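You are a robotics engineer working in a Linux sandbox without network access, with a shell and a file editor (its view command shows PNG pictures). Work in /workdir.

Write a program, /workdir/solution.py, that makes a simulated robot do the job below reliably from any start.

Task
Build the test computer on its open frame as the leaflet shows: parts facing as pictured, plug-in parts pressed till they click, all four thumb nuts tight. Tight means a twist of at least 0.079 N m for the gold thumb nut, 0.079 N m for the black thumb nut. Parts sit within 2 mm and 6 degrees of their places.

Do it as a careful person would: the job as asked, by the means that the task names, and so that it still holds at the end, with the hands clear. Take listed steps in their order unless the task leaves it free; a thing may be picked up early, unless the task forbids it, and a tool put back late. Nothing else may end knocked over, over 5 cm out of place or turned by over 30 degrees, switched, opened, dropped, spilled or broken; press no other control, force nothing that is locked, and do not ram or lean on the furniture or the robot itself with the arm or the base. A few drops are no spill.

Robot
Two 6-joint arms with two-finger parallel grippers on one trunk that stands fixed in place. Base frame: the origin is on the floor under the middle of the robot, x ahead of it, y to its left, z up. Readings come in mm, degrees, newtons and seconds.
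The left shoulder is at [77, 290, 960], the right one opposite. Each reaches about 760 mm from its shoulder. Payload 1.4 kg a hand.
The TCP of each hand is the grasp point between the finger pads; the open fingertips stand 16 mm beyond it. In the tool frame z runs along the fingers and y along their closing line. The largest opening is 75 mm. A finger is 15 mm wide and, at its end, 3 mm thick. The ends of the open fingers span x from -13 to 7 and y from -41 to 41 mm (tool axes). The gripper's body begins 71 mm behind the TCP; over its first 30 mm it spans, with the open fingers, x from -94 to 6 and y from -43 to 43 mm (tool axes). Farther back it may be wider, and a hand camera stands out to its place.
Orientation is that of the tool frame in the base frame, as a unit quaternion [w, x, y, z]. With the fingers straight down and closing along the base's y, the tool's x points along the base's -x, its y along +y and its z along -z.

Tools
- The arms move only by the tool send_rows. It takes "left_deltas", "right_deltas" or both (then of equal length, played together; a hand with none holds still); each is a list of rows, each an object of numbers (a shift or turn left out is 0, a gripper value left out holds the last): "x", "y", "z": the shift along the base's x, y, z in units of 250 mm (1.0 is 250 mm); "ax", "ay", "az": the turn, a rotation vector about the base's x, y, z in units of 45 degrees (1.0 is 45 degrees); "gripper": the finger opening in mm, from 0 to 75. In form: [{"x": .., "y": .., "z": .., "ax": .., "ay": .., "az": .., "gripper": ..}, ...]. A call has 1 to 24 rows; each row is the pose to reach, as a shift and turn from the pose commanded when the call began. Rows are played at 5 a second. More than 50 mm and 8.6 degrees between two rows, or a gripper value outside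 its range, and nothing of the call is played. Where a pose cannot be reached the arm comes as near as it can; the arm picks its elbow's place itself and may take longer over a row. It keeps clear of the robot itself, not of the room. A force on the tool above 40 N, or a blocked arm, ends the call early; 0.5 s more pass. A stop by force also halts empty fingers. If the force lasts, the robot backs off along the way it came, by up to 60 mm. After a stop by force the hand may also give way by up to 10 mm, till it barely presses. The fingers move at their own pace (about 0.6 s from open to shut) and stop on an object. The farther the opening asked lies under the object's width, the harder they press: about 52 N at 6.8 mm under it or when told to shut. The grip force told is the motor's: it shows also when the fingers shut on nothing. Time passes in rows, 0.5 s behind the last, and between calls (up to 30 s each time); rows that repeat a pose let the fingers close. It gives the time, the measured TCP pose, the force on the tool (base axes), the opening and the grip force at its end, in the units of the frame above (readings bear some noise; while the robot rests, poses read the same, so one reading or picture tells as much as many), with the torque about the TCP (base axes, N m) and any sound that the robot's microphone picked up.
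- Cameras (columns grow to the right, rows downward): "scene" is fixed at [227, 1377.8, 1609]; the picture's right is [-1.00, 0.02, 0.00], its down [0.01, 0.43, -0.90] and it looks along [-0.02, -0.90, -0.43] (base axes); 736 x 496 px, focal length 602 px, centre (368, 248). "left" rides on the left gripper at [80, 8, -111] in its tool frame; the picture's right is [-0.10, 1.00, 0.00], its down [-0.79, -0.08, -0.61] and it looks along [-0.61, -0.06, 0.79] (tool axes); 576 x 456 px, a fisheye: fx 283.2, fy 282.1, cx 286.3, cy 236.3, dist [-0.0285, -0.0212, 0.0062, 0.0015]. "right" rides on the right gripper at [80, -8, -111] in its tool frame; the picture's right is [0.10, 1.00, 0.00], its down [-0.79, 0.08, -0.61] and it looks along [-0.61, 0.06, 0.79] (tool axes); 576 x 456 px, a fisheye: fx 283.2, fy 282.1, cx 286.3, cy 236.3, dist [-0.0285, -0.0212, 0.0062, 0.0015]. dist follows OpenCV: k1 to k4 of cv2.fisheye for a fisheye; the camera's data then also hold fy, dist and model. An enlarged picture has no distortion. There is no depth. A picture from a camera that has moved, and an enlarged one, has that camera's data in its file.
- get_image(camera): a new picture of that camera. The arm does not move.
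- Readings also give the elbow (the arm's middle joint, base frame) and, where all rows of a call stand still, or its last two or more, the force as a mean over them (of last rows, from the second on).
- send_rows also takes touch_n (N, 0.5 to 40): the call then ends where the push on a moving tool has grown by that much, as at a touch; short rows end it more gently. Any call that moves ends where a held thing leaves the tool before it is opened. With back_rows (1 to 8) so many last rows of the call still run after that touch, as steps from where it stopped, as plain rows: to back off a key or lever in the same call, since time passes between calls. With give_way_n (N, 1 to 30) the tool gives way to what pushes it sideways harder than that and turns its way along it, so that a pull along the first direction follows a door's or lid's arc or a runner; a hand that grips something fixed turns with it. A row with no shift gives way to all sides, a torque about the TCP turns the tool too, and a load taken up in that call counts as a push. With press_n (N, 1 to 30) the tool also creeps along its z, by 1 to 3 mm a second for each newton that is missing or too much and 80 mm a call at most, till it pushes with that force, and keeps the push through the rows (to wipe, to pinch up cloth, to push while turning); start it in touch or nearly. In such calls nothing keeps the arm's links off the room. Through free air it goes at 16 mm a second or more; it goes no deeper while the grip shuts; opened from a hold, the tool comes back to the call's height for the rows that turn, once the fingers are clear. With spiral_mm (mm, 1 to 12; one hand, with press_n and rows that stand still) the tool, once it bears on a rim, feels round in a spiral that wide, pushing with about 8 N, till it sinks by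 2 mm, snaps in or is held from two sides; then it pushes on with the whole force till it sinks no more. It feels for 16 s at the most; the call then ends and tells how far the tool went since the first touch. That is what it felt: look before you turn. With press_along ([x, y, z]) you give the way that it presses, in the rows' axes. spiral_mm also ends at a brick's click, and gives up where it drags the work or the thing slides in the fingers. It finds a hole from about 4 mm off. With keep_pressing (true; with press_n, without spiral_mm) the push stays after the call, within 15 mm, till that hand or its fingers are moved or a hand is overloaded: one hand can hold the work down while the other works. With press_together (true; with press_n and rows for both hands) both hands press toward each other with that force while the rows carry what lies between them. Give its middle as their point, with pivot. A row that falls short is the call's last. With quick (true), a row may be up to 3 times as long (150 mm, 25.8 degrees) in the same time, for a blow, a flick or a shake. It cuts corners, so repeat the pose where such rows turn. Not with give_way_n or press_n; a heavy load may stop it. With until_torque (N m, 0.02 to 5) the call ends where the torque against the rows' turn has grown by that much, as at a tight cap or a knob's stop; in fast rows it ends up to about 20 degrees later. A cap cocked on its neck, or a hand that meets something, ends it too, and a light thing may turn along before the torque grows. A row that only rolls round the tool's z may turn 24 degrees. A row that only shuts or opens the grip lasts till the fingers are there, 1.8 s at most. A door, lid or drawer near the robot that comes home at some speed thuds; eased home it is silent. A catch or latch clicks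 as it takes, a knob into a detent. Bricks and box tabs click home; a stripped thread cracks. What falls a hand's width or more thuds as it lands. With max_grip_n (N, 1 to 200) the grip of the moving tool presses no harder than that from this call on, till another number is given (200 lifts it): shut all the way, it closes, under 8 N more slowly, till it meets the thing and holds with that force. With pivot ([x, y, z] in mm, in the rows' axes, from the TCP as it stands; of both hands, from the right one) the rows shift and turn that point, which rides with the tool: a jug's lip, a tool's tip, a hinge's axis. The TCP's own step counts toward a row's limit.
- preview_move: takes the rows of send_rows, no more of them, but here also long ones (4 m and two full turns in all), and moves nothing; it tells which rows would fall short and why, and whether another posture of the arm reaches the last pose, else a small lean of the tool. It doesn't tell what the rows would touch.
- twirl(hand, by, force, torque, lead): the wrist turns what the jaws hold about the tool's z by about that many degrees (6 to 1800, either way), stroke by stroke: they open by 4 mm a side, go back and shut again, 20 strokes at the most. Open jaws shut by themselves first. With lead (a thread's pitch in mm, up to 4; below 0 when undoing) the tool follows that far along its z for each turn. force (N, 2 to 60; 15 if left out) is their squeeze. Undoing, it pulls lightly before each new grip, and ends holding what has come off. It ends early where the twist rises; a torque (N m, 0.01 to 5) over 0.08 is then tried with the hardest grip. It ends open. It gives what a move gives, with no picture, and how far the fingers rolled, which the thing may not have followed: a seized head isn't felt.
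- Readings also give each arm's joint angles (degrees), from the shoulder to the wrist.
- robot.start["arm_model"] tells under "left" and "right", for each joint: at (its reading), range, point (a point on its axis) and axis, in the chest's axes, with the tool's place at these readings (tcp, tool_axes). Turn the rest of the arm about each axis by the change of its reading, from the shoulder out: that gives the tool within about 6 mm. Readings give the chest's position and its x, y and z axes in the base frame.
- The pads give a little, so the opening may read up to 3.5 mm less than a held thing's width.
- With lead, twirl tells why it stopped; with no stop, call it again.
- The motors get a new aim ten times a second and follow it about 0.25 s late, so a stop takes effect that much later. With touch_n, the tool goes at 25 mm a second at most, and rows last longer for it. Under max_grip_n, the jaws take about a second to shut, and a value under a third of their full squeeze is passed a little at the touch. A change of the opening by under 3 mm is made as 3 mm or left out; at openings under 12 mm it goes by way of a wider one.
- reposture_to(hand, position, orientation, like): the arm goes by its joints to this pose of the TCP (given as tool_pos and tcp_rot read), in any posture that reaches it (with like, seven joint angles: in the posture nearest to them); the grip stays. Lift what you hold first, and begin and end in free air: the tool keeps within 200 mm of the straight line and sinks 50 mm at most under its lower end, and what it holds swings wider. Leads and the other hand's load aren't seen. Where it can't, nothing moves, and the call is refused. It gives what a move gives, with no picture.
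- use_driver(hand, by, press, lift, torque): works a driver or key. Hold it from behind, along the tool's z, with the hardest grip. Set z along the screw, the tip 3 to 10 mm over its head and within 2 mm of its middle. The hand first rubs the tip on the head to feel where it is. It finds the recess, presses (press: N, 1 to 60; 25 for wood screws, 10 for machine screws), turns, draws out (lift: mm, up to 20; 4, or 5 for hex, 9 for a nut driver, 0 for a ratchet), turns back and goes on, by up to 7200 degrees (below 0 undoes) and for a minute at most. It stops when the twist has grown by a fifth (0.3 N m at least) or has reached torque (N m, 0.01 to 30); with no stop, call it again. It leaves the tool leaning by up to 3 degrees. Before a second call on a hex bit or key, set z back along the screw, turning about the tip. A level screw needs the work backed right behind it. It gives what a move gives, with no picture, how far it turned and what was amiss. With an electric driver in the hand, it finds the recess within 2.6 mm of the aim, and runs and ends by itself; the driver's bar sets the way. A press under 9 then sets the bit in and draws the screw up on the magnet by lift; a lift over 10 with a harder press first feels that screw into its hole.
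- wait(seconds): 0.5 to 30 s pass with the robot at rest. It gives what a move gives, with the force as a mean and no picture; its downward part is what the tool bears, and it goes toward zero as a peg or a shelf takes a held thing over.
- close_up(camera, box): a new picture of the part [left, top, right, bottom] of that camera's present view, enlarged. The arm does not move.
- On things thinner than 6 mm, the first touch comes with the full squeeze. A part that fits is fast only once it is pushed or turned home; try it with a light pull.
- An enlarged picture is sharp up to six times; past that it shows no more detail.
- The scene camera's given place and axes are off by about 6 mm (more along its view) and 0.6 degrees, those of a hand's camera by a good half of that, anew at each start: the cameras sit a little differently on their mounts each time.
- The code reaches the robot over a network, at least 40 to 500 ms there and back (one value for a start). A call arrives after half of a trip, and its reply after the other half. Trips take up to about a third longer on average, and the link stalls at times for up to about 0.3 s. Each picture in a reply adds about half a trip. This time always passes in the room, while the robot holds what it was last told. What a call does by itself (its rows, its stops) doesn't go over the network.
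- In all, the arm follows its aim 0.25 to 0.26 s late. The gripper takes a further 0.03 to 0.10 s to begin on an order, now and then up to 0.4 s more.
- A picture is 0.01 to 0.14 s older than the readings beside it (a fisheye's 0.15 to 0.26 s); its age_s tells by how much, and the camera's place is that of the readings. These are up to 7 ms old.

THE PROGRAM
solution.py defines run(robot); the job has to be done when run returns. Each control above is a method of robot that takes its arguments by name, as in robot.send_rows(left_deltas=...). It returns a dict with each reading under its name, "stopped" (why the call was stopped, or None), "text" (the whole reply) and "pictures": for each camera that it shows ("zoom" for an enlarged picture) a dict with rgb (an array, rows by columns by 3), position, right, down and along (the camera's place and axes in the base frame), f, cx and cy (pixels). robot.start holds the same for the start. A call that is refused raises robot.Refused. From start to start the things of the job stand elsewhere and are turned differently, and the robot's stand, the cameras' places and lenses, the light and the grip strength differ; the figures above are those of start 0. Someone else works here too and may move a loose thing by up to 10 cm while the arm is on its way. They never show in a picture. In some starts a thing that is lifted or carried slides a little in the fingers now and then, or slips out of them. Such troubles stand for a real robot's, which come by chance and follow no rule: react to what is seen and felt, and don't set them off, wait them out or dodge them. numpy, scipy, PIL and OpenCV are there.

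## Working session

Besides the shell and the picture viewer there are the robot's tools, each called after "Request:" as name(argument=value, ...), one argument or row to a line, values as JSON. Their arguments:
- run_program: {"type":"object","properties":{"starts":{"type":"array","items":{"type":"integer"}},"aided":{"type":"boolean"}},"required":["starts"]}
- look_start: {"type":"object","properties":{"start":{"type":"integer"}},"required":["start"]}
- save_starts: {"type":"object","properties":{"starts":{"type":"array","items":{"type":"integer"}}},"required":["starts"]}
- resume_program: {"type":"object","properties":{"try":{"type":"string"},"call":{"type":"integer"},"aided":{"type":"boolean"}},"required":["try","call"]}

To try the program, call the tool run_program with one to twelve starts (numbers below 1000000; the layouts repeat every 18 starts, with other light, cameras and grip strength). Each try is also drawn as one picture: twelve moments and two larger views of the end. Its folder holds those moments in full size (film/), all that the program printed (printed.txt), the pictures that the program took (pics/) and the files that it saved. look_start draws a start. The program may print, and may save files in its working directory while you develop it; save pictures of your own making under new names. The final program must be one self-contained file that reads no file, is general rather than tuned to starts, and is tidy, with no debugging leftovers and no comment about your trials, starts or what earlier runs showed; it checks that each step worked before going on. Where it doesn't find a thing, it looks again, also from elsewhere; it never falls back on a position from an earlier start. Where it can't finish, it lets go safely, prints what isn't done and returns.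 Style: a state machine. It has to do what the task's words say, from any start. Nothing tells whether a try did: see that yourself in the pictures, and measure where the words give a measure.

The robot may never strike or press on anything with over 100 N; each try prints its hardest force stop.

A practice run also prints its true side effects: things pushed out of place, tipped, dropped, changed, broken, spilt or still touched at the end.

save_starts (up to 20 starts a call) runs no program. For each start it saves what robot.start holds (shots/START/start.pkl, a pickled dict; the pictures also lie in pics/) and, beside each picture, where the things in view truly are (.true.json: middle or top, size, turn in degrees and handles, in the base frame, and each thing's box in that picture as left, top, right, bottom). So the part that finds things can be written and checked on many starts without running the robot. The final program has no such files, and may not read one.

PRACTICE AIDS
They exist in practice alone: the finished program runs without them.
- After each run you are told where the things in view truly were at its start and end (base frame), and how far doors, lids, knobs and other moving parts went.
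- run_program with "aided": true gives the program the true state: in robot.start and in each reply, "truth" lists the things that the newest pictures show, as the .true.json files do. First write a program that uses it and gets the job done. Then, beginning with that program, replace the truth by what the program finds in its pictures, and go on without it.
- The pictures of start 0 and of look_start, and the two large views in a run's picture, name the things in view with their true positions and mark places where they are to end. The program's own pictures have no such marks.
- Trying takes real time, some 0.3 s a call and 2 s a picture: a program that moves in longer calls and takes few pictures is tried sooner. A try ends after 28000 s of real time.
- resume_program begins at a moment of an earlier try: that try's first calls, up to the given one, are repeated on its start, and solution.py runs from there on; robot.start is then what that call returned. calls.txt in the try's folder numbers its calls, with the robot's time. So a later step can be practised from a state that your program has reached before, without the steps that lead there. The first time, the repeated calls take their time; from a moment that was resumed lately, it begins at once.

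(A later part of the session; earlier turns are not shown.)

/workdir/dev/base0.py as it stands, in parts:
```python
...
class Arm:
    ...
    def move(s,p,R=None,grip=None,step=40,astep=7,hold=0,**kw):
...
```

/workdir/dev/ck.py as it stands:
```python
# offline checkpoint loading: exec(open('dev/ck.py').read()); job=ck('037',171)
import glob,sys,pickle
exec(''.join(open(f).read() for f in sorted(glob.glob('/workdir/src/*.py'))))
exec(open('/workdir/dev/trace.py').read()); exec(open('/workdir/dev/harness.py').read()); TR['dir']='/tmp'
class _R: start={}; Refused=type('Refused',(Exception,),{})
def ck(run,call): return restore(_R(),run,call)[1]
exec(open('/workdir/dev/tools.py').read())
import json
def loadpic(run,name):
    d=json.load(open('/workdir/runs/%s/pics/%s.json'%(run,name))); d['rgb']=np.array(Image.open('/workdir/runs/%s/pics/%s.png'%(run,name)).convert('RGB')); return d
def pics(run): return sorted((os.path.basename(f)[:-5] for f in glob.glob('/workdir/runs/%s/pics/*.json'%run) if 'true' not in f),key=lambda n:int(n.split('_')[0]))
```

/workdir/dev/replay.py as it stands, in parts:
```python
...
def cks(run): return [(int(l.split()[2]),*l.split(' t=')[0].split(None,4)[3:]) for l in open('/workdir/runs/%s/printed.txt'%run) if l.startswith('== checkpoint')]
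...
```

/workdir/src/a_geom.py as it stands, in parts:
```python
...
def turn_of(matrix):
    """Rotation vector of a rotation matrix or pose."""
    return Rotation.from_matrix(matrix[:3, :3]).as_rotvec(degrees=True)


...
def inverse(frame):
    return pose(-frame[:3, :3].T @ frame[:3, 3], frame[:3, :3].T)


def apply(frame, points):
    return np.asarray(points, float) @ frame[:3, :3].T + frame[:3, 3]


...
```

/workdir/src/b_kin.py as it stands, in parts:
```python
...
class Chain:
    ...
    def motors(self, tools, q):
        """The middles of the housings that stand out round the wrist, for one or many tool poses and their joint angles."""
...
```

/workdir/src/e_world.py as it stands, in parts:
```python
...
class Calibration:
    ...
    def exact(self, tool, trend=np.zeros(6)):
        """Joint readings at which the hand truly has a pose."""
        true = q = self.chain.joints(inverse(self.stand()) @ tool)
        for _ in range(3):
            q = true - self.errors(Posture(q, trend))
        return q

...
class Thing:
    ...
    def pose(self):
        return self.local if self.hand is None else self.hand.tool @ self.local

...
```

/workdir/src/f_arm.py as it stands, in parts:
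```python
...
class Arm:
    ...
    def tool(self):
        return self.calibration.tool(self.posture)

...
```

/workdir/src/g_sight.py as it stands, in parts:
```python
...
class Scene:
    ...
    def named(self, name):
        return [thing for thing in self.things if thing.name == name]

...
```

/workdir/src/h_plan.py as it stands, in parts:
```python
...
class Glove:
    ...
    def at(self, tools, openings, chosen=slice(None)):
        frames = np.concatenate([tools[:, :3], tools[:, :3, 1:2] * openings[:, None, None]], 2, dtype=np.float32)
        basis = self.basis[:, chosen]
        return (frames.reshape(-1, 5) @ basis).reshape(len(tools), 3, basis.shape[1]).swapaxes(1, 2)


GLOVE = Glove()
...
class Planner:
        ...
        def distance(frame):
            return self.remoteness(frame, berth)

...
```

```bash
cd /workdir; grep -n "def hand_body" -A28 src/d_models.py; cat > /tmp/t1.py <<'E'
exec(open('/workdir/dev/ck.py').read())
for c in (639,668,696,860):
    job=ck('065_start44',c)
    print(open('runs/065_start44/ck%04d.txt'%c).read()[:900])
    A=job.arms[1]
    print('q',A.posture.q.round(1),'aim',A.aim.round(1),'goal',A.goal.round(1))
    print('tool',A.tool[:3,3].round(1),'want',(job.thing.pose@job.move.grasp)[:3,3].round(1),'exact',A.calibration.exact(job.thing.pose@job.move.grasp).round(1))
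    co=job.scene.named('cooler')[0]
    pts=GLOVE.at(A.tool[None],np.array([job.move.opening]))[0]
    d=co.shape.distance(apply(inverse(co.pose),pts)); print('dist to cooler',d.min(),GLOVE.points[d.argmin()], 'cooler top',apply(co.pose,co.shape.corners)[:,2].max())
    print('lowest',pts[:,2].min())
    print('motors',A.chain.motors(A.tool[None],A.posture.q[None]).round(0))
E
python3 /tmp/t1.py
```

```text
11:def hand_body():
12-    """Gripper body, wrist and camera in the tool frame."""
13-    return [box((-94, 7), (-43, 43), (-101, -62), None, sharp=False),
14-            rod(-44, 0, 60, (-200, -86), None, sides=8, sharp=False),
15-            box((-20, 75), (-12, 12), (-150, -125), None, sharp=False),
16-            box((-18, 18), (-20, 20), (-25, -1), None, pose((80, 0, -111), ry(-37)), sharp=False)]
17-
18-
19-@functools.lru_cache(maxsize=64)
20-def hand_shape(opening):
21-    solids = hand_body()
22-    for side in (1, -1):
23-        rings = [oblong((back, 6.6), (side * (opening / 2 + inner), side * (opening / 2 + outer)), z)
24-                 for z, back, inner, outer in FINGER_LEVELS]
25-        solids += [Solid(rings[0], rings[1], FINGER), Solid(rings[1], rings[2], FINGER),
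26-                   box((-94, 7), sorted((side * (opening / 2 + 3), side * (opening / 2 + 25))), (-66, -52), None,
27-                       sharp=False)]
28-    return Shape(solids)
29-
30-
31-GREEN, SILVER, WHITE, BLACK = (50, 88, 62), (166, 170, 168), (172, 172, 158), (34, 35, 35)
32-BLUE, RED, GREY, PITCH = (52, 92, 150), (142, 54, 49), (58, 60, 60), (18, 18, 18)
33-BRASS, COPPER, SNOW, TRAY = (140, 118, 58), (176, 111, 68), (212, 215, 205), (139, 140, 128)
34-GOLD, CONTACTS, SCARLET = (150, 125, 55), (148, 130, 66), (165, 60, 54)
35-BEVEL = (1.2, 1.2)
36-CPU_AT, STUD_SPREAD, HOLE_SPREAD = (16.0, -12.0), 42.0, 78.0
37-
38-
39-def threaded_stud(x, y, zs, colour, width, start):
t: 1506.3
left_tool_pos: [350.1, 429.0, 1002.2]
left_tcp_rot: [0.073, -0.089, 0.993, 0.009]
left_ft_force: [0.8, 0.6, 0.5]
left_moment: [-0.02, -0.01, -0.02]
left_gripper_width: 75.0
left_gripper_force: 0.0
left_joint angles: [-23.1, 12.0, 0.0, 85.4, 74.4, 88.5, -12.7]
left_elbow: [129.1, 329.0, 1218.0]
right_tool_pos: [536.6, -446.7, 770.9]
right_tcp_rot: [0.227, 0.601, 0.754, -0.136]
right_ft_force: [-1.5, 0.1, 0.8]
right_moment: [0.02, -0.01, 0.01]
right_gripper_width: 18.6
right_gripper_force: 0.1
right_joint angles: [-13.0, 50.3, 0.0, 82.5, 29.2, 115.1, 60.1]
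right_elbow: [277.1, -349.9, 1129.0]
right joints allow a turn about the tool's z of: [50.0, -180.0]
chest position: [-0.2, 0.0, 960.1]
chest axes: [[1.0, 0.0, 0.0], [0.0, 1.0, 0.0], [0.0, 0.0, 1.0]]
stops so far: 1, the hardest at 40 N
q [-12.9  50.2  82.6  29.1 115.2  60.1] aim [-13.3  52.2  81.3  29.5 115.8  59.6] goal [-13.   51.6  82.   29.7 115.5  60. ]
tool [ 531.4 -442.9  768.8] want [ 527.8 -443.5  760.3] exact [-12.9  51.5  82.   29.7 115.5  60. ]
dist to cooler 13.195294144251752 [ -9.83 -43.   -62.  ] cooler top 821.0326655144207
lowest 751.3334
motors [[[ 563. -412.  951.]
  [ 596. -420.  962.]
  [ 492. -396. 1005.]]]
t: 1563.7
left_tool_pos: [349.6, 429.5, 1002.9]
left_tcp_rot: [0.073, -0.091, 0.993, 0.01]
left_ft_force: [1.0, 0.6, 0.5]
left_moment: [-0.02, -0.03, 0.01]
left_gripper_width: 75.0
left_gripper_force: 0.2
left_joint angles: [-23.1, 11.8, 0.0, 85.5, 74.4, 88.5, -12.6]
left_elbow: [128.1, 329.0, 1218.0]
right_tool_pos: [534.0, -452.8, 769.2]
right_tcp_rot: [0.143, -0.104, 0.984, 0.028]
right_ft_force: [-2.7, 0.9, 0.8]
right_moment: [0.0, -0.05, 0.0]
right_gripper_width: 26.6
right_gripper_force: 0.0
right_joint angles: [-18.6, 57.3, 0.0, 67.3, 41.7, 80.3, -29.6]
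right_elbow: [288.9, -377.0, 1103.1]
right joints allow a turn about the tool's z of: [150.0, -90.0]
chest position: [-0.2, 0.0, 960.1]
chest axes: [[1.0, 0.0, 0.0], [0.0, 1.0, 0.0], [0.0, 0.0, 1.0]]
stops so far: 1, the hardest at 40 N
q [-18.6  57.3  67.3  41.7  80.3 -29.5] aim [-18.3  57.6  69.1  39.3  81.4 -30. ] goal [-18.4  56.9  69.7  39.5  81.1 -30.3]
tool [ 530.6 -451.6  767.4] want [ 527.1 -451.7  760.5] exact [-18.6  56.9  69.7  39.5  81.1 -30.3]
dist to cooler 20.52850320752769 [  6.6   10.42 -18.08] cooler top 820.9497250605871
lowest 749.8391
motors [[[ 577. -472.  952.]
  [ 610. -483.  960.]
  [ 513. -450. 1011.]]]
t: 1621.2
left_tool_pos: [348.9, 429.2, 1003.2]
left_tcp_rot: [0.074, -0.091, 0.993, 0.01]
left_ft_force: [0.3, 0.0, -0.1]
left_moment: [0.0, 0.02, -0.01]
left_gripper_width: 75.0
left_gripper_force: 0.0
left_joint angles: [-23.1, 11.7, 0.0, 85.5, 74.4, 88.5, -12.6]
left_elbow: [128.1, 328.9, 1219.0]
right_tool_pos: [536.8, -450.6, 771.3]
right_tcp_rot: [0.15, 0.157, 0.976, -0.002]
right_ft_force: [-2.1, 0.7, -0.6]
right_moment: [0.01, -0.01, 0.0]
right_gripper_width: 19.2
right_gripper_force: 0.1
right_joint angles: [-18.4, 55.6, 0.0, 70.4, 36.9, 87.4, 0.3]
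right_elbow: [285.9, -375.1, 1109.0]
right joints allow a turn about the tool's z of: [120.0, -120.0]
chest position: [-0.2, 0.0, 960.1]
chest axes: [[1.0, 0.0, 0.0], [0.0, 1.0, 0.0], [0.0, 0.0, 1.0]]
stops so far: 1, the hardest at 40 N
q [-18.4  55.6  70.3  37.   87.5   0.3] aim [-18.1  56.9  70.7  36.   88.9  -0.4] goal [-18.2  56.2  71.3  36.2  88.6  -0.1]
tool [ 532.1 -449.7  769.5] want [ 527.3 -449.9  760.5] exact [-18.3  56.2  71.3  36.1  88.7  -0. ]
dist to cooler 16.544598322586797 [  7. -43. -62.] cooler top 821.1185611379992
lowest 751.93964
motors [[[ 575. -469.  957.]
  [ 608. -480.  967.]
  [ 507. -447. 1012.]]]
t: 1966.9
left_tool_pos: [348.3, 429.4, 1004.1]
left_tcp_rot: [0.074, -0.092, 0.993, 0.012]
left_ft_force: [0.7, 0.2, 0.8]
left_moment: [0.0, -0.03, 0.0]
left_gripper_width: 75.0
left_gripper_force: 0.1
left_joint angles: [-23.2, 11.5, 0.0, 85.5, 74.5, 88.7, -12.5]
left_elbow: [127.1, 328.9, 1219.1]
right_tool_pos: [540.3, -451.8, 771.1]
right_tcp_rot: [0.143, 0.047, 0.989, 0.01]
right_ft_force: [-1.0, 0.1, 0.8]
right_moment: [-0.03, 0.02, 0.02]
right_gripper_width: 27.2
right_gripper_force: 0.0
right_joint angles: [-18.3, 57.8, 0.0, 66.0, 40.5, 84.5, -12.1]
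right_elbow: [291.1, -376.1, 1101.0]
right joints allow a turn about the tool's z of: [130.0, -100.0]
chest position: [-0.2, 0.0, 960.1]
chest axes: [[1.0, 0.0, 0.0], [0.0, 1.0, 0.0], [0.0, 0.0, 1.0]]
stops so far: 1, the hardest at 40 N
q [-18.3  57.9  65.9  40.7  84.5 -12.1] aim [-18.1  58.6  67.1  38.5  85.7 -13. ] goal [-18.2  58.   67.7  38.7  85.5 -12.6]
tool [ 535.5 -450.8  769. ] want [ 532.4 -452.2  760.6] exact [-18.3  57.9  67.7  38.7  85.5 -12.6]
dist to cooler 21.691211915936137 [  6.6  -10.42 -18.08] cooler top 821.0624288319999
lowest 751.4492
motors [[[ 582. -471.  955.]
  [ 615. -481.  965.]
  [ 516. -449. 1012.]]]
```

```bash
cd /workdir; grep -n "^   #" runs/065_start44/printed.txt | cut -c1-200; cat > /tmp/t1.py <<'E'
exec(open('/workdir/dev/replay.py').read())
import sys
run=sys.argv[1]
for c,*st in cks(run)[::int(sys.argv[2])]:
    job=ck(run,c)
    print(c,st,*[ (str(((A.chain.tool(A.posture.q)-A.chain.tool(A.aim))[:3,3]).round(0)), str(turn_of(A.chain.tool(A.posture.q)[:3,:3]@A.chain.tool(A.aim)[:3,:3].T).round(1))) for A in job.arms])
E
python3 /tmp/t1.py 065_start44 3 | cut -c1-200
```

```text
188:   #151 send_rows [] stopped in row 1 (right hand): the force on the tool passed its limit at 40 N (the readings are from after the stop); the commanded pose is now the measured one []
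568:   #614 send_rows ['heard: snap'] None []
857:   #1057 send_rows [] None ['right hand out of reach, approached as far as the arm can: row 6 (row 6: joint 4 at its end (1 is at the shoulder); short by 4.0 mm and 1.0 degrees)']
896:   #1097 send_rows ['heard: snap'] None []
952:   #1150 send_rows ['heard: snap'] None []
1001:   #1200 send_rows ['heard: snap'] None []
1050:   #1259 send_rows ['heard: snap'] stopped in row 3 (left hand): the arm was blocked (hand on something outside); the commanded pose is now the measured one []
1084:   #1300 send_rows ['heard: snap'] None []
1124:   #1348 send_rows ['heard: snap'] None []
1156:   #1377 send_rows ['heard: snap'] None []
1201:   #1425 send_rows ['heard: snap'] stopped in row 3 (left hand): the force on the tool passed its limit at 42 N (the readings are from after the stop); the commanded pose is now the measured one 
0 ['survey', 'None'] ('[0. 0. 0.]', '[0. 0. 0.]') ('[0. 0. 0.]', '[0. 0. 0.]')
72 ['search', 'None'] ('[ 3. -0. -2.]', '[-0.2  0.1 -0.6]') ('[-1. -0.  2.]', '[0.4 0.  0.5]')
85 ['arrange', 'None'] ('[-0.  2.  3.]', '[-0.2 -0.3 -0.3]') ('[-0.  0. -2.]', '[ 0.   0.6 -0.2]')
96 ['deliver', 'gold nut'] ('[-2.  5. -9.]', '[0.7 1.1 0.1]') ('[-0.  0. -2.]', '[ 0.   0.6 -0.2]')
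104 ['pick', 'black nut'] ('[-3. -1. -7.]', '[-0.4  0.8  0.1]') ('[-0.  0. -2.]', '[ 0.   0.6 -0.2]')
115 ['put_down', 'black nut'] ('[ 0. -1. -5.]', '[0. 1. 0.]') ('[ -4.  -2. -10.]', '[-0.3  1.2 -0.1]')
135 ['arrange', 'button'] ('[-2.  2. -9.]', '[ 0.7  0.8 -0.2]') ('[ 3.  1. -4.]', '[0.3 0.1 0.8]')
143 ['arrange', 'button'] ('[-3. -1. -8.]', '[-0.4  0.9 -0.1]') ('[ 3.  1. -4.]', '[0.3 0.1 0.8]')
158 ['draw', 'button'] ('[ 3.  0. -2.]', '[ 0.2  0.1 -0. ]') ('[-1.  0. -1.]', '[ 0.4  0.2 -0.4]')
184 ['deliver', 'mainboard'] ('[-12.   1. -28.]', '[-0.2  4.4  0.1]') ('[5. 0. 3.]', '[ 0.7 -0.2 -0.6]')
200 ['pick', 'gold nut'] ('[  0.  -0. -11.]', '[0.4 0.9 0.2]') ('[5. 0. 3.]', '[ 0.7 -0.2 -0.6]')
247 ['check', 'gold nut'] ('[-1.  1. -9.]', '[ 0.3  0.7 -0. ]') ('[5. 0. 3.]', '[ 0.7 -0.2 -0.6]')
250 ['drag', 'gold nut'] ('[-1. -0. -6.]', '[ 0.3  0.7 -0.2]') ('[5. 0. 3.]', '[ 0.7 -0.2 -0.6]')
269 ['drag', 'gold nut'] ('[ 5. -1.  9.]', '[-0.3 -0.5  0.6]') ('[5. 0. 3.]', '[ 0.7 -0.2 -0.6]')
349 ['recover', 'gold nut'] ('[3. 2. 1.]', '[-0.2  0.2 -0.1]') ('[5. 0. 3.]', '[ 0.7 -0.2 -0.6]')
403 ['deliver', 'gold nut'] ('[  0.   1. -12.]', '[ 0.9  0.7 -0.2]') ('[5. 0. 3.]', '[ 0.7 -0.2 -0.6]')
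426 ['deliver', 'gold nut'] ('[ -1.   1. -11.]', '[0.2 1.3 0.1]') ('[5. 0. 3.]', '[ 0.7 -0.2 -0.6]')
467 ['accept', 'gold nut'] ('[ 0.  2. -7.]', '[0.4 0.3 0.1]') ('[5. 0. 3.]', '[ 0.7 -0.2 -0.6]')
496 ['check', 'processor'] ('[ 1.  3. -9.]', '[ 0.7  0.3 -0.1]') ('[2. 0. 5.]', '[0.9 1.  0. ]')
510 ['deliver', 'contact frame'] ('[ -3.   0. -10.]', '[ 0.3  0.9 -0.3]') ('[1. 2. 7.]', '[ 0.8 -0.2 -0.6]')
530 ['pick', 'heat sink'] ('[ -1.   1. -11.]', '[ 0.8  0.8 -0. ]') ('[2. 1. 4.]', '[ 0.9  0.9 -0.2]')
558 ['pick', 'heat sink'] ('[ 5.  1. -3.]', '[ 0.   0.1 -0.6]') ('[2. 2. 5.]', '[ 0.8  0.1 -0.6]')
602 ['press', 'heat sink'] ('[ 2.  2. -3.]', '[0.3 0.3 0.9]') ('[-1. -0. -5.]', '[ 0.1  0.8 -0.1]')
619 ['pick', 'black nut'] ('[-0.  0. -9.]', '[ 0.5  0.6 -0.1]') ('[ 4. -0.  3.]', '[ 0.7 -0.3 -0.5]')
649 ['pick', 'black nut'] ('[ 5. -0. -3.]', '[ 0.2  0.  -0.7]') ('[9. 1. 7.]', '[ 0.3 -1.5 -0.4]')
677 ['pick', 'black nut'] ('[ 5. -0. -3.]', '[ 0.2  0.  -0.7]') ('[ 2.  1. 10.]', '[ 0.5 -1.3 -0.3]')
704 ['pick', 'black nut'] ('[ 5. -0. -3.]', '[ 0.2  0.  -0.7]') ('[2. 0. 8.]', '[ 1.1 -0.7 -0.5]')
732 ['pick', 'black nut'] ('[ 5. -0. -3.]', '[ 0.2  0.  -0.7]') ('[8. 0. 9.]', '[ 0.4 -1.9 -0.5]')
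761 ['pick', 'black nut'] ('[ 5. -0. -3.]', '[ 0.2  0.  -0.7]') ('[2. 2. 5.]', '[ 0.2 -0.9 -0.3]')
788 ['pick', 'black nut'] ('[ 5. -0. -3.]', '[ 0.2  0.  -0.7]') ('[3. 2. 7.]', '[ 0.8 -0.6 -0.6]')
815 ['pick', 'black nut'] ('[ 5. -0. -3.]', '[ 0.2  0.  -0.7]') ('[6. 1. 7.]', '[ 0.4 -0.9 -0.5]')
841 ['pick', 'black nut'] ('[ 5. -0. -3.]', '[ 0.2  0.  -0.7]') ('[2. 0. 9.]', '[ 0.5 -1.2 -0.3]')
868 ['pick', 'black nut'] ('[ 5. -0. -3.]', '[ 0.2  0.  -0.7]') ('[ 8. -2.  6.]', '[ 0.4 -1.4 -1. ]')
896 ['pick', 'black nut'] ('[ 5. -0. -3.]', '[ 0.2  0.  -0.7]') ('[ 3.  1. 11.]', '[ 0.3 -1.5 -0.2]')
924 ['pick', 'black nut'] ('[ 5. -0. -3.]', '[ 0.2  0.  -0.7]') ('[2. 1. 4.]', '[ 0.8 -0.3 -0.5]')
951 ['pick', 'black nut'] ('[ 5. -0. -3.]', '[ 0.2  0.  -0.7]') ('[ 9. -2. 10.]', '[ 0.2 -2.1 -1. ]')
980 ['pick', 'black nut'] ('[ 5. -0. -3.]', '[ 0.2  0.  -0.7]') ('[ 2. -0.  1.]', '[ 0.7 -0.3 -0.3]')
1005 ['pick', 'black nut'] ('[ 5. -0. -3.]', '[ 0.2  0.  -0.7]') ('[ 4. -1. 11.]', '[ 1.  -1.1 -0.4]')
1032 ['pick', 'black nut'] ('[ 5. -0. -3.]', '[ 0.2  0.  -0.7]') ('[ 5.  0. -0.]', '[ 1.1 -0.2 -0.3]')
1061 ['deliver', 'black nut'] ('[ 5. -0. -3.]', '[ 0.2  0.  -0.7]') ('[-2.  2. -8.]', '[0.3 0.8 0.1]')
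1079 ['deliver', 'power module'] ('[ 5. -0. -3.]', '[ 0.2  0.  -0.7]') ('[-5.  1. -9.]', '[ 0.1  1.4 -0. ]')
1103 ['pick', 'memory'] ('[2. 2. 1.]', '[ 0.2 -0.3  0.4]') ('[-1.  1. -6.]', '[-0.2  0.8 -0. ]')
1138 ['press', 'memory'] ('[ 2.  2. -2.]', '[0.4 0.3 0.5]') ('[-2. -0. -7.]', '[-0.5  0.8 -0.2]')
1155 ['pick', 'memory'] ('[ 0.  2. -8.]', '[ 0.8  0.6 -0.1]') ('[ 4. -1. -3.]', '[ 0.2 -0.1  0.5]')
1188 ['press', 'memory'] ('[ 1.  2. -3.]', '[0.2 0.3 0.6]') ('[-2. -2. -8.]', '[-0.9  0.8 -0.1]')
1204 ['pick', 'cooler'] ('[ 0.  2. -8.]', '[ 0.7  0.7 -0.1]') ('[ 3. -1. -1.]', '[ 0.3 -0.2  0.5]')
1244 ['check', 'cooler'] ('[  1.   1. -12.]', '[ 0.3  1.  -0.1]') ('[-0.  1.  1.]', '[ 0.2 -0.3 -0.1]')
1265 ['accept', 'cooler'] ('[-1. -0. -1.]', '[-0.3  0.2  0. ]') ('[-0.  1.  1.]', '[ 0.2 -0.3 -0.1]')
1287 ['check', 'fan'] ('[ 2.  1. -4.]', '[ 0.3  0.3 -0.4]') ('[0. 2. 6.]', '[ 0.9 -0.3  0.1]')
1305 ['accept', 'fan'] ('[-0. -1.  1.]', '[-0.3  0.1  0.2]') ('[ 1.  1. -2.]', '[ 0.3 -0.1  0.6]')
1325 ['pick', 'button'] ('[ 2. -1. -3.]', '[0.4 0.3 0.2]') ('[ 1.  1. -2.]', '[ 0.3 -0.1  0.6]')
1353 ['accept', 'button'] ('[ -2.   2. -10.]', '[0.8 0.6 0.1]') ('[ 1.  1. -2.]', '[ 0.3 -0.1  0.6]')
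1380 ['check', 'drive'] ('[1. 3. 5.]', '[-0.2 -0.5  0.6]') ('[-1. -0. -8.]', '[-0.1  0.5 -0.4]')
1392 ['deliver', 'card'] ('[ 2. -1. -1.]', '[-0.3 -0.  -0.8]') ('[-11.   3. -20.]', '[ 0.8  3.2 -0.2]')
1428 ['check', 'card'] ('[-1.  1. -7.]', '[0.2 0.9 0. ]') ('[ 3. -1.  1.]', '[-0.3  0.1 -0.3]')
```

```bash
cd /workdir; cat > /tmp/t1.py <<'E'
exec(open('/workdir/dev/replay.py').read())
import sys
run=sys.argv[1]
for c in map(int,sys.argv[2:]):
    job=ck(run,c)
    print(c,job.state)
    for A in job.arms: print('    ',A.side,((A.chain.tool(A.posture.q)-A.chain.tool(A.aim))[:3,3]).round(0),'dq',(A.posture.q-A.aim).round(1),'trend',A.posture.trend.round(0),'F',A.force,'leads',A.leads.round(1).tolist())
E
python3 /tmp/t1.py 065_start44 72 85 115 123 135 158 184 200 496 510 530 602 619 639 641 649 668 670 696 860 1061 1079 1103 1155 1204| cut -c1-260; sed -n 150,153p runs/065_start44/calls.txt
```

```text
72 search
     left [ 3. -0. -2.] dq [ 0.3  0.7 -0.3 -0.3 -0.1 -0.3] trend [-1. -1.  1.  1.  1.  1.] F [ 0.7 -0.8  0.7] leads [[-0.2, -0.8, -0.6, -0.6, -0.4, -0.3], [0.2, 0.8, 0.6, 0.6, 0.4, 0.3]]
     right [-1. -0.  2.] dq [-0.2 -0.5  0.6 -0.2 -0.5 -0.5] trend [ 1.  1. -1. -1.  1.  1.] F [-1.5 -1.2 -0.6] leads [[-0.2, -0.8, -0.6, -0.6, -0.4, -0.3], [0.2, 0.8, 0.6, 0.6, 0.4, 0.3]]
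85 pick
     left [-0.  2.  3.] dq [-0.3 -0.6  0.5 -0.2 -0.4 -0.5] trend [ 1.  1. -1. -1.  1.  1.] F [1.1 0.2 0.1] leads [[-0.2, -0.8, -0.6, -0.6, -0.4, -0.3], [0.2, 0.8, 0.6, 0.6, 0.4, 0.3]]
     right [-0.  0. -2.] dq [ 0.1  0.4 -0.   0.2  0.3  0.3] trend [-1. -1.  1. -1. -1. -1.] F [ 0.7 -0.2 -0.4] leads [[-0.2, -0.8, -0.6, -0.6, -0.4, -0.3], [0.2, 0.8, 0.6, 0.6, 0.4, 0.3]]
115 put_down
     left [ 0. -1. -5.] dq [ 0.3  0.8  0.2 -0.1  0.5  0.3] trend [-1. -1. -1.  1. -1. -1.] F [-0.3 -0.3  0.1] leads [[-0.2, -0.8, -0.7, -0.2, -0.5, -0.3], [0.3, 0.7, 0.2, 0.7, 0.4, 0.4]]
     right [ -4.  -2. -10.] dq [-0.1  1.1  0.6 -0.5 -0.3  0.1] trend [ 0. -1. -1.  1.  1. -1.] F [ 0.2 -0.5  0. ] leads [[-0.3, -0.8, -0.4, -0.4, -0.5, -0.3], [0.2, 0.7, 0.7, 0.6, 0.3, 0.3]]
123 pick
     left [ 0. -1. -5.] dq [ 0.3  0.8  0.2 -0.1  0.5  0.3] trend [-1. -1. -1.  1. -1. -1.] F [-0.3 -0.3  0.1] leads [[-0.2, -0.8, -0.7, -0.2, -0.5, -0.3], [0.3, 0.7, 0.2, 0.7, 0.4, 0.4]]
     right [ -3.   1. -10.] dq [ 0.1  1.3 -0.1  0.1  0.4  0.3] trend [-1. -1.  1.  1. -1. -1.] F [-0.3  0.8  0.2] leads [[-0.3, -0.8, -0.6, -0.3, -0.5, -0.3], [0.1, 0.7, 0.4, 0.7, 0.3, 0.3]]
135 put_down
     left [-2.  2. -9.] dq [-0.   1.   0.4 -0.3 -0.1 -0.2] trend [ 0. -1. -1.  1.  1.  0.] F [ 0.2 -1.1 -0.8] leads [[-0.3, -0.7, -0.8, -0.2, -0.5, -0.3], [0.2, 0.8, 0.1, 0.7, 0.3, 0.4]]
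     right [ 3.  1. -4.] dq [ 0.3  0.6  0.1 -0.5 -0.4 -0.5] trend [-1. -1.  1.  1.  1.  1.] F [ 1.  -0.4  0. ] leads [[-0.3, -0.8, -0.6, -0.3, -0.5, -0.3], [0.1, 0.7, 0.4, 0.7, 0.3, 0.3]]
158 draw
     left [ 3.  0. -2.] dq [ 0.3  0.7 -0.4 -0.2  0.2  0.3] trend [-1. -1.  1.  1. -1. -1.] F [ 0.2  0.3 -0.1] leads [[-0.3, -0.7, -0.8, -0.2, -0.5, -0.3], [0.2, 0.8, 0.1, 0.7, 0.4, 0.3]]
     right [-1.  0. -1.] dq [-0.1 -0.1  0.4 -0.3 -0.4  0.3] trend [-1. -1. -1.  1.  1.  0.] F [0.4 0.6 0. ] leads [[-0.3, -0.8, -0.6, -0.2, -0.5, -0.4], [0.1, 0.7, 0.2, 0.7, 0.2, 0.3]]
184 deliver
     left [-12.   1. -28.] dq [-0.2  3.4 -0.5  1.4 -1.1 -0.1] trend [ 1. -1. -1.  1.  1.  0.] F [ 0.9 -0.2 -4. ] leads [[-0.2, -1.0, -0.3, -0.3, -0.5, -0.3], [0.4, 0.1, 1.2, 0.6, 0.3, 0.5]]
     right [5. 0. 3.] dq [-0.   1.2 -2.1  1.  -0.6  0.7] trend [-1. -1.  1.  1. -1. -1.] F [ 1.5 -1.1  0.8] leads [[-0.3, -0.8, -0.6, -0.2, -0.5, -0.4], [0.1, 0.7, 0.2, 0.7, 0.2, 0.3]]
200 pick
     left [  0.  -0. -11.] dq [-0.1  1.9 -1.1  0.1 -0.3  0.2] trend [-1. -1. -1.  1.  1. -1.] F [ 0.2 -0.1 -0.4] leads [[-0.2, -1.1, -0.4, -0.5, -0.5, -0.2], [0.4, 0.0, 1.1, 0.6, 0.4, 0.6]]
     right [5. 0. 3.] dq [-0.   1.2 -2.1  1.  -0.6  0.7] trend [-1. -1.  1.  1. -1. -1.] F [ 1.5 -1.1  0.8] leads [[-0.3, -0.8, -0.6, -0.2, -0.5, -0.4], [0.1, 0.7, 0.2, 0.7, 0.2, 0.3]]
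496 check
     left [ 1.  3. -9.] dq [-0.2  0.9  0.2 -0.4  0.4 -0.4] trend [-0. -1. -1.  1. -1.  1.] F [-1.2  0.7 -0.4] leads [[-0.1, -1.3, -0.3, -0.3, -0.6, -0.3], [0.3, 0.2, 0.6, 0.3, 0.2, 0.5]]
     right [2. 0. 5.] dq [-0.9  0.1 -1.4  1.6 -1.6 -0.2] trend [ 1. -1.  1. -1.  1.  1.] F [0.9 0.7 0. ] leads [[-0.3, -0.8, -0.6, -0.2, -0.5, -0.4], [0.1, 0.7, 0.2, 0.7, 0.2, 0.3]]
510 deliver
     left [ -3.   0. -10.] dq [ 0.1  1.3  0.4 -0.7  0.2 -0.2] trend [-1. -1. -1.  1.  1.  1.] F [ 0.  -0.7 -1.5] leads [[-0.1, -1.3, -0.4, 0.0, -0.6, -0.3], [0.4, 0.3, 0.6, 0.4, 0.2, 0.5]]
     right [1. 2. 7.] dq [-0.2  0.3 -1.9  1.7 -0.8  0.5] trend [-1.  1. -1.  1. -1. -1.] F [-0.9  0.6 -0.2] leads [[-0.3, -0.8, -0.6, -0.2, -0.5, -0.4], [0.1, 0.7, 0.2, 0.7, 0.2, 0.3]]
530 pick
     left [ -1.   1. -11.] dq [ 0.1  1.6 -0.5 -0.   0.3 -0. ] trend [-1. -1. -1.  1. -1. -1.] F [ 0.7  0.3 -0.9] leads [[-0.1, -1.3, -0.5, 0.0, -0.6, -0.3], [0.3, 0.3, 0.3, 0.4, 0.2, 0.5]]
     right [2. 1. 4.] dq [-0.7  0.1 -1.2  1.3 -1.4  0.1] trend [ 1. -1.  1. -1.  1.  1.] F [0.7 1.2 1.6] leads [[-0.3, -0.8, -0.6, -0.2, -0.5, -0.4], [0.1, 0.7, 0.2, 0.7, 0.2, 0.3]]
602 press
     left [ 2.  2. -3.] dq [-0.2  0.7 -0.3 -0.3  0.4  0.6] trend [ 1. -1.  1. -1. -1. -1.] F [ 1.4  0.5 -0.9] leads [[-0.1, -1.3, -0.5, 0.0, -0.6, -0.3], [0.3, 0.3, 0.3, 0.4, 0.2, 0.5]]
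     right [-1. -0. -5.] dq [-0.2  0.6 -0.2  0.1 -0.6  0.2] trend [-1. -1. -1.  1. -1. -1.] F [ 0.3 -0.2 -1.4] leads [[-0.3, -0.8, -0.6, -0.2, -0.5, -0.4], [0.1, 0.7, 0.2, 0.7, 0.2, 0.3]]
619 pick
     left [-0.  0. -9.] dq [-0.   1.3 -0.3 -0.3  0.1 -0.1] trend [-1. -1. -1.  1.  1. -0.] F [-0.7 -0.7 -0.9] leads [[-0.1, -1.2, -0.5, 0.0, -0.6, -0.2], [0.3, 0.3, 0.2, 0.4, 0.0, 0.6]]
     right [ 4. -0.  3.] dq [-0.2  1.  -1.8  0.9 -0.7  0.4] trend [-1. -1.  1.  1. -1. -1.] F [ 1.2 -0.1  0.3] leads [[-0.3, -0.8, -0.6, -0.2, -0.5, -0.4], [0.1, 0.7, 0.2, 0.7, 0.2, 0.3]]
639 recover
     left [ 5. -0. -3.] dq [ 0.5  0.9 -0.4 -0.5  0.2 -0.2] trend [-1. -1.  1.  1.  1.  1.] F [0.8 0.1 0. ] leads [[-0.1, -1.2, -0.5, 0.0, -0.6, -0.2], [0.3, 0.3, 0.2, 0.4, 0.0, 0.6]]
     right [ 2.  4. 11.] dq [ 0.4 -2.   1.3 -0.4 -0.6  0.5] trend [-1.  1. -1. -1.  1. -1.] F [-1.5  0.1  0.8] leads [[-0.3, -0.8, -0.6, -0.2, -0.5, -0.4], [0.1, 0.7, 0.2, 0.7, 0.2, 0.3]]
641 review
     left [ 5. -0. -3.] dq [ 0.5  0.9 -0.4 -0.5  0.2 -0.2] trend [-1. -1.  1.  1.  1.  1.] F [0.8 0.1 0. ] leads [[-0.1, -1.2, -0.5, 0.0, -0.6, -0.2], [0.3, 0.3, 0.2, 0.4, 0.0, 0.6]]
     right [-2.  1. -5.] dq [-0.   0.2  0.6 -0.4 -0.3 -0.1] trend [ 1. -1. -1.  1. -1.  1.] F [-0.2  0.1 -0.3] leads [[-0.3, -0.8, -0.6, -0.2, -0.5, -0.4], [0.1, 0.7, 0.2, 0.7, 0.2, 0.3]]
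649 pick
     left [ 5. -0. -3.] dq [ 0.5  0.9 -0.4 -0.5  0.2 -0.2] trend [-1. -1.  1.  1.  1.  1.] F [0.8 0.1 0. ] leads [[-0.1, -1.2, -0.5, 0.0, -0.6, -0.2], [0.3, 0.3, 0.2, 0.4, 0.0, 0.6]]
     right [9. 1. 7.] dq [ 0.2  3.8 -9.   3.7 -0.6  0.7] trend [-1.  1. -1.  1. -1. -1.] F [-0.9  0.7 -0.9] leads [[-0.3, -0.8, -0.6, -0.2, -0.5, -0.4], [0.1, 0.7, 0.2, 0.7, 0.2, 0.3]]
668 recover
     left [ 5. -0. -3.] dq [ 0.5  0.9 -0.4 -0.5  0.2 -0.2] trend [-1. -1.  1.  1.  1.  1.] F [0.8 0.1 0. ] leads [[-0.1, -1.2, -0.5, 0.0, -0.6, -0.2], [0.3, 0.3, 0.2, 0.4, 0.0, 0.6]]
     right [ 1.  1. 10.] dq [-0.3 -0.3 -1.8  2.4 -1.1  0.4] trend [ 1.  1. -1. -1.  1.  1.] F [-2.7  0.9  0.8] leads [[-0.3, -0.8, -0.6, -0.2, -0.5, -0.4], [0.1, 0.7, 0.2, 0.7, 0.2, 0.3]]
670 review
     left [ 5. -0. -3.] dq [ 0.5  0.9 -0.4 -0.5  0.2 -0.2] trend [-1. -1.  1.  1.  1.  1.] F [0.8 0.1 0. ] leads [[-0.1, -1.2, -0.5, 0.0, -0.6, -0.2], [0.3, 0.3, 0.2, 0.4, 0.0, 0.6]]
     right [-2.  3. -6.] dq [ 0.   1.9 -2.3  2.2 -0.5  0.2] trend [-1. -1. -1.  1. -1.  1.] F [ 0.8 -0.2  0.1] leads [[-0.3, -0.8, -0.6, -0.2, -0.5, -0.4], [0.1, 0.7, 0.2, 0.7, 0.2, 0.3]]
696 recover
     left [ 5. -0. -3.] dq [ 0.5  0.9 -0.4 -0.5  0.2 -0.2] trend [-1. -1.  1.  1.  1.  1.] F [0.8 0.1 0. ] leads [[-0.1, -1.2, -0.5, 0.0, -0.6, -0.2], [0.3, 0.3, 0.2, 0.4, 0.0, 0.6]]
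     right [ 3.  1. 12.] dq [-0.3 -1.2 -0.4  1.  -1.4  0.7] trend [ 1.  1. -1. -1.  1. -1.] F [-2.1  0.7 -0.6] leads [[-0.3, -0.8, -0.6, -0.2, -0.5, -0.4], [0.1, 0.7, 0.2, 0.7, 0.2, 0.3]]
860 recover
     left [ 5. -0. -3.] dq [ 0.5  0.9 -0.4 -0.5  0.2 -0.2] trend [-1. -1.  1.  1.  1.  1.] F [0.8 0.1 0. ] leads [[-0.1, -1.2, -0.5, 0.0, -0.6, -0.2], [0.3, 0.3, 0.2, 0.4, 0.0, 0.6]]
     right [ 1.  2. 11.] dq [-0.2 -0.8 -1.2  2.2 -1.2  0.9] trend [ 1.  1. -1. -1.  1. -1.] F [-1.   0.1  0.8] leads [[-0.3, -0.8, -0.6, -0.2, -0.5, -0.4], [0.1, 0.7, 0.2, 0.7, 0.2, 0.3]]
1061 put_down
     left [ 5. -0. -3.] dq [ 0.5  0.9 -0.4 -0.5  0.2 -0.2] trend [-1. -1.  1.  1.  1.  1.] F [0.8 0.1 0. ] leads [[-0.1, -1.2, -0.5, 0.0, -0.6, -0.2], [0.3, 0.3, 0.2, 0.4, 0.0, 0.6]]
     right [-2.  2. -8.] dq [ 0.1  0.3  1.1 -0.6 -0.   0. ] trend [ 0. -1.  1.  1.  1.  1.] F [ 2.6 -0.2 -0.4] leads [[-0.4, -0.9, -0.2, -1.1, -0.5, -0.6], [0.0, 0.3, 1.2, 0.3, 0.2, 0.0]]
1079 deliver
     left [ 5. -0. -3.] dq [ 0.5  0.9 -0.4 -0.5  0.2 -0.2] trend [-1. -1.  1.  1.  1.  1.] F [0.8 0.1 0. ] leads [[-0.1, -1.2, -0.5, 0.0, -0.6, -0.2], [0.3, 0.3, 0.2, 0.4, 0.0, 0.6]]
     right [-5.  1. -9.] dq [ 0.1  1.   0.6 -0.2  0.2  0. ] trend [-0. -1. -1.  1. -1. -1.] F [-0.2 -0.1 -0.5] leads [[-0.3, -0.9, -0.2, -0.5, -0.5, -0.3], [0.1, 0.5, 0.9, 0.6, 0.3, 0.1]]
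1103 pick
     left [2. 2. 1.] dq [-0.2 -0.1  0.  -0.2  0.3  0.2] trend [ 1.  1. -1. -1. -1. -1.] F [ 1.5  0.  -0.6] leads [[-0.1, -1.2, -0.5, 0.0, -0.6, -0.2], [0.3, 0.3, 0.2, 0.4, 0.0, 0.6]]
     right [-1.  1. -6.] dq [ 0.1  1.1 -0.4  0.2 -0.2  0.2] trend [-1. -1. -1.  1.  1. -0.] F [ 0.5  0.6 -0.6] leads [[-0.3, -0.8, -0.4, -0.4, -0.5, -0.4], [0.2, 0.6, 0.5, 0.6, 0.4, 0.1]]
1155 pick
     left [ 0.  2. -8.] dq [-0.1  1.3 -0.7  0.4  0.4 -0.2] trend [-0. -1. -1.  1. -1.  1.] F [ 2.1 -0.9 -0.3] leads [[-0.1, -1.3, -0.4, -0.2, -0.6, -0.2], [0.4, 0.2, 0.4, 0.3, 0.1, 0.6]]
     right [ 4. -1. -3.] dq [ 0.   0.9 -0.4 -0.4 -0.3 -0.4] trend [-1. -1.  1.  1.  1.  1.] F [1.  0.2 0.4] leads [[-0.3, -0.8, -0.4, -0.2, -0.5, -0.4], [0.1, 0.5, 0.4, 0.7, 0.3, 0.1]]
1204 pick
     left [ 0.  2. -8.] dq [-0.1  1.3 -0.6  0.2  0.2 -0.3] trend [-0. -1. -1.  1. -1.  1.] F [ 1.2 -1.2  0.1] leads [[-0.1, -1.3, -0.4, -0.2, -0.6, -0.2], [0.5, 0.3, 0.4, 0.3, 0.2, 0.7]]
     right [ 3. -1. -1.] dq [-0.   0.7 -0.7 -0.  -0.5 -0.5] trend [-1. -1.  1.  1.  1.  1.] F [ 0.7 -0.6  0.9] leads [[-0.3, -0.8, -0.5, -0.2, -0.5, -0.5], [0.1, 0.6, 0.3, 0.7, 0.3, 0.1]]
150 265.2 s close_up
151 266.3 s send_rows
152 271.8 s send_rows
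153 273.9 s send_rows
```

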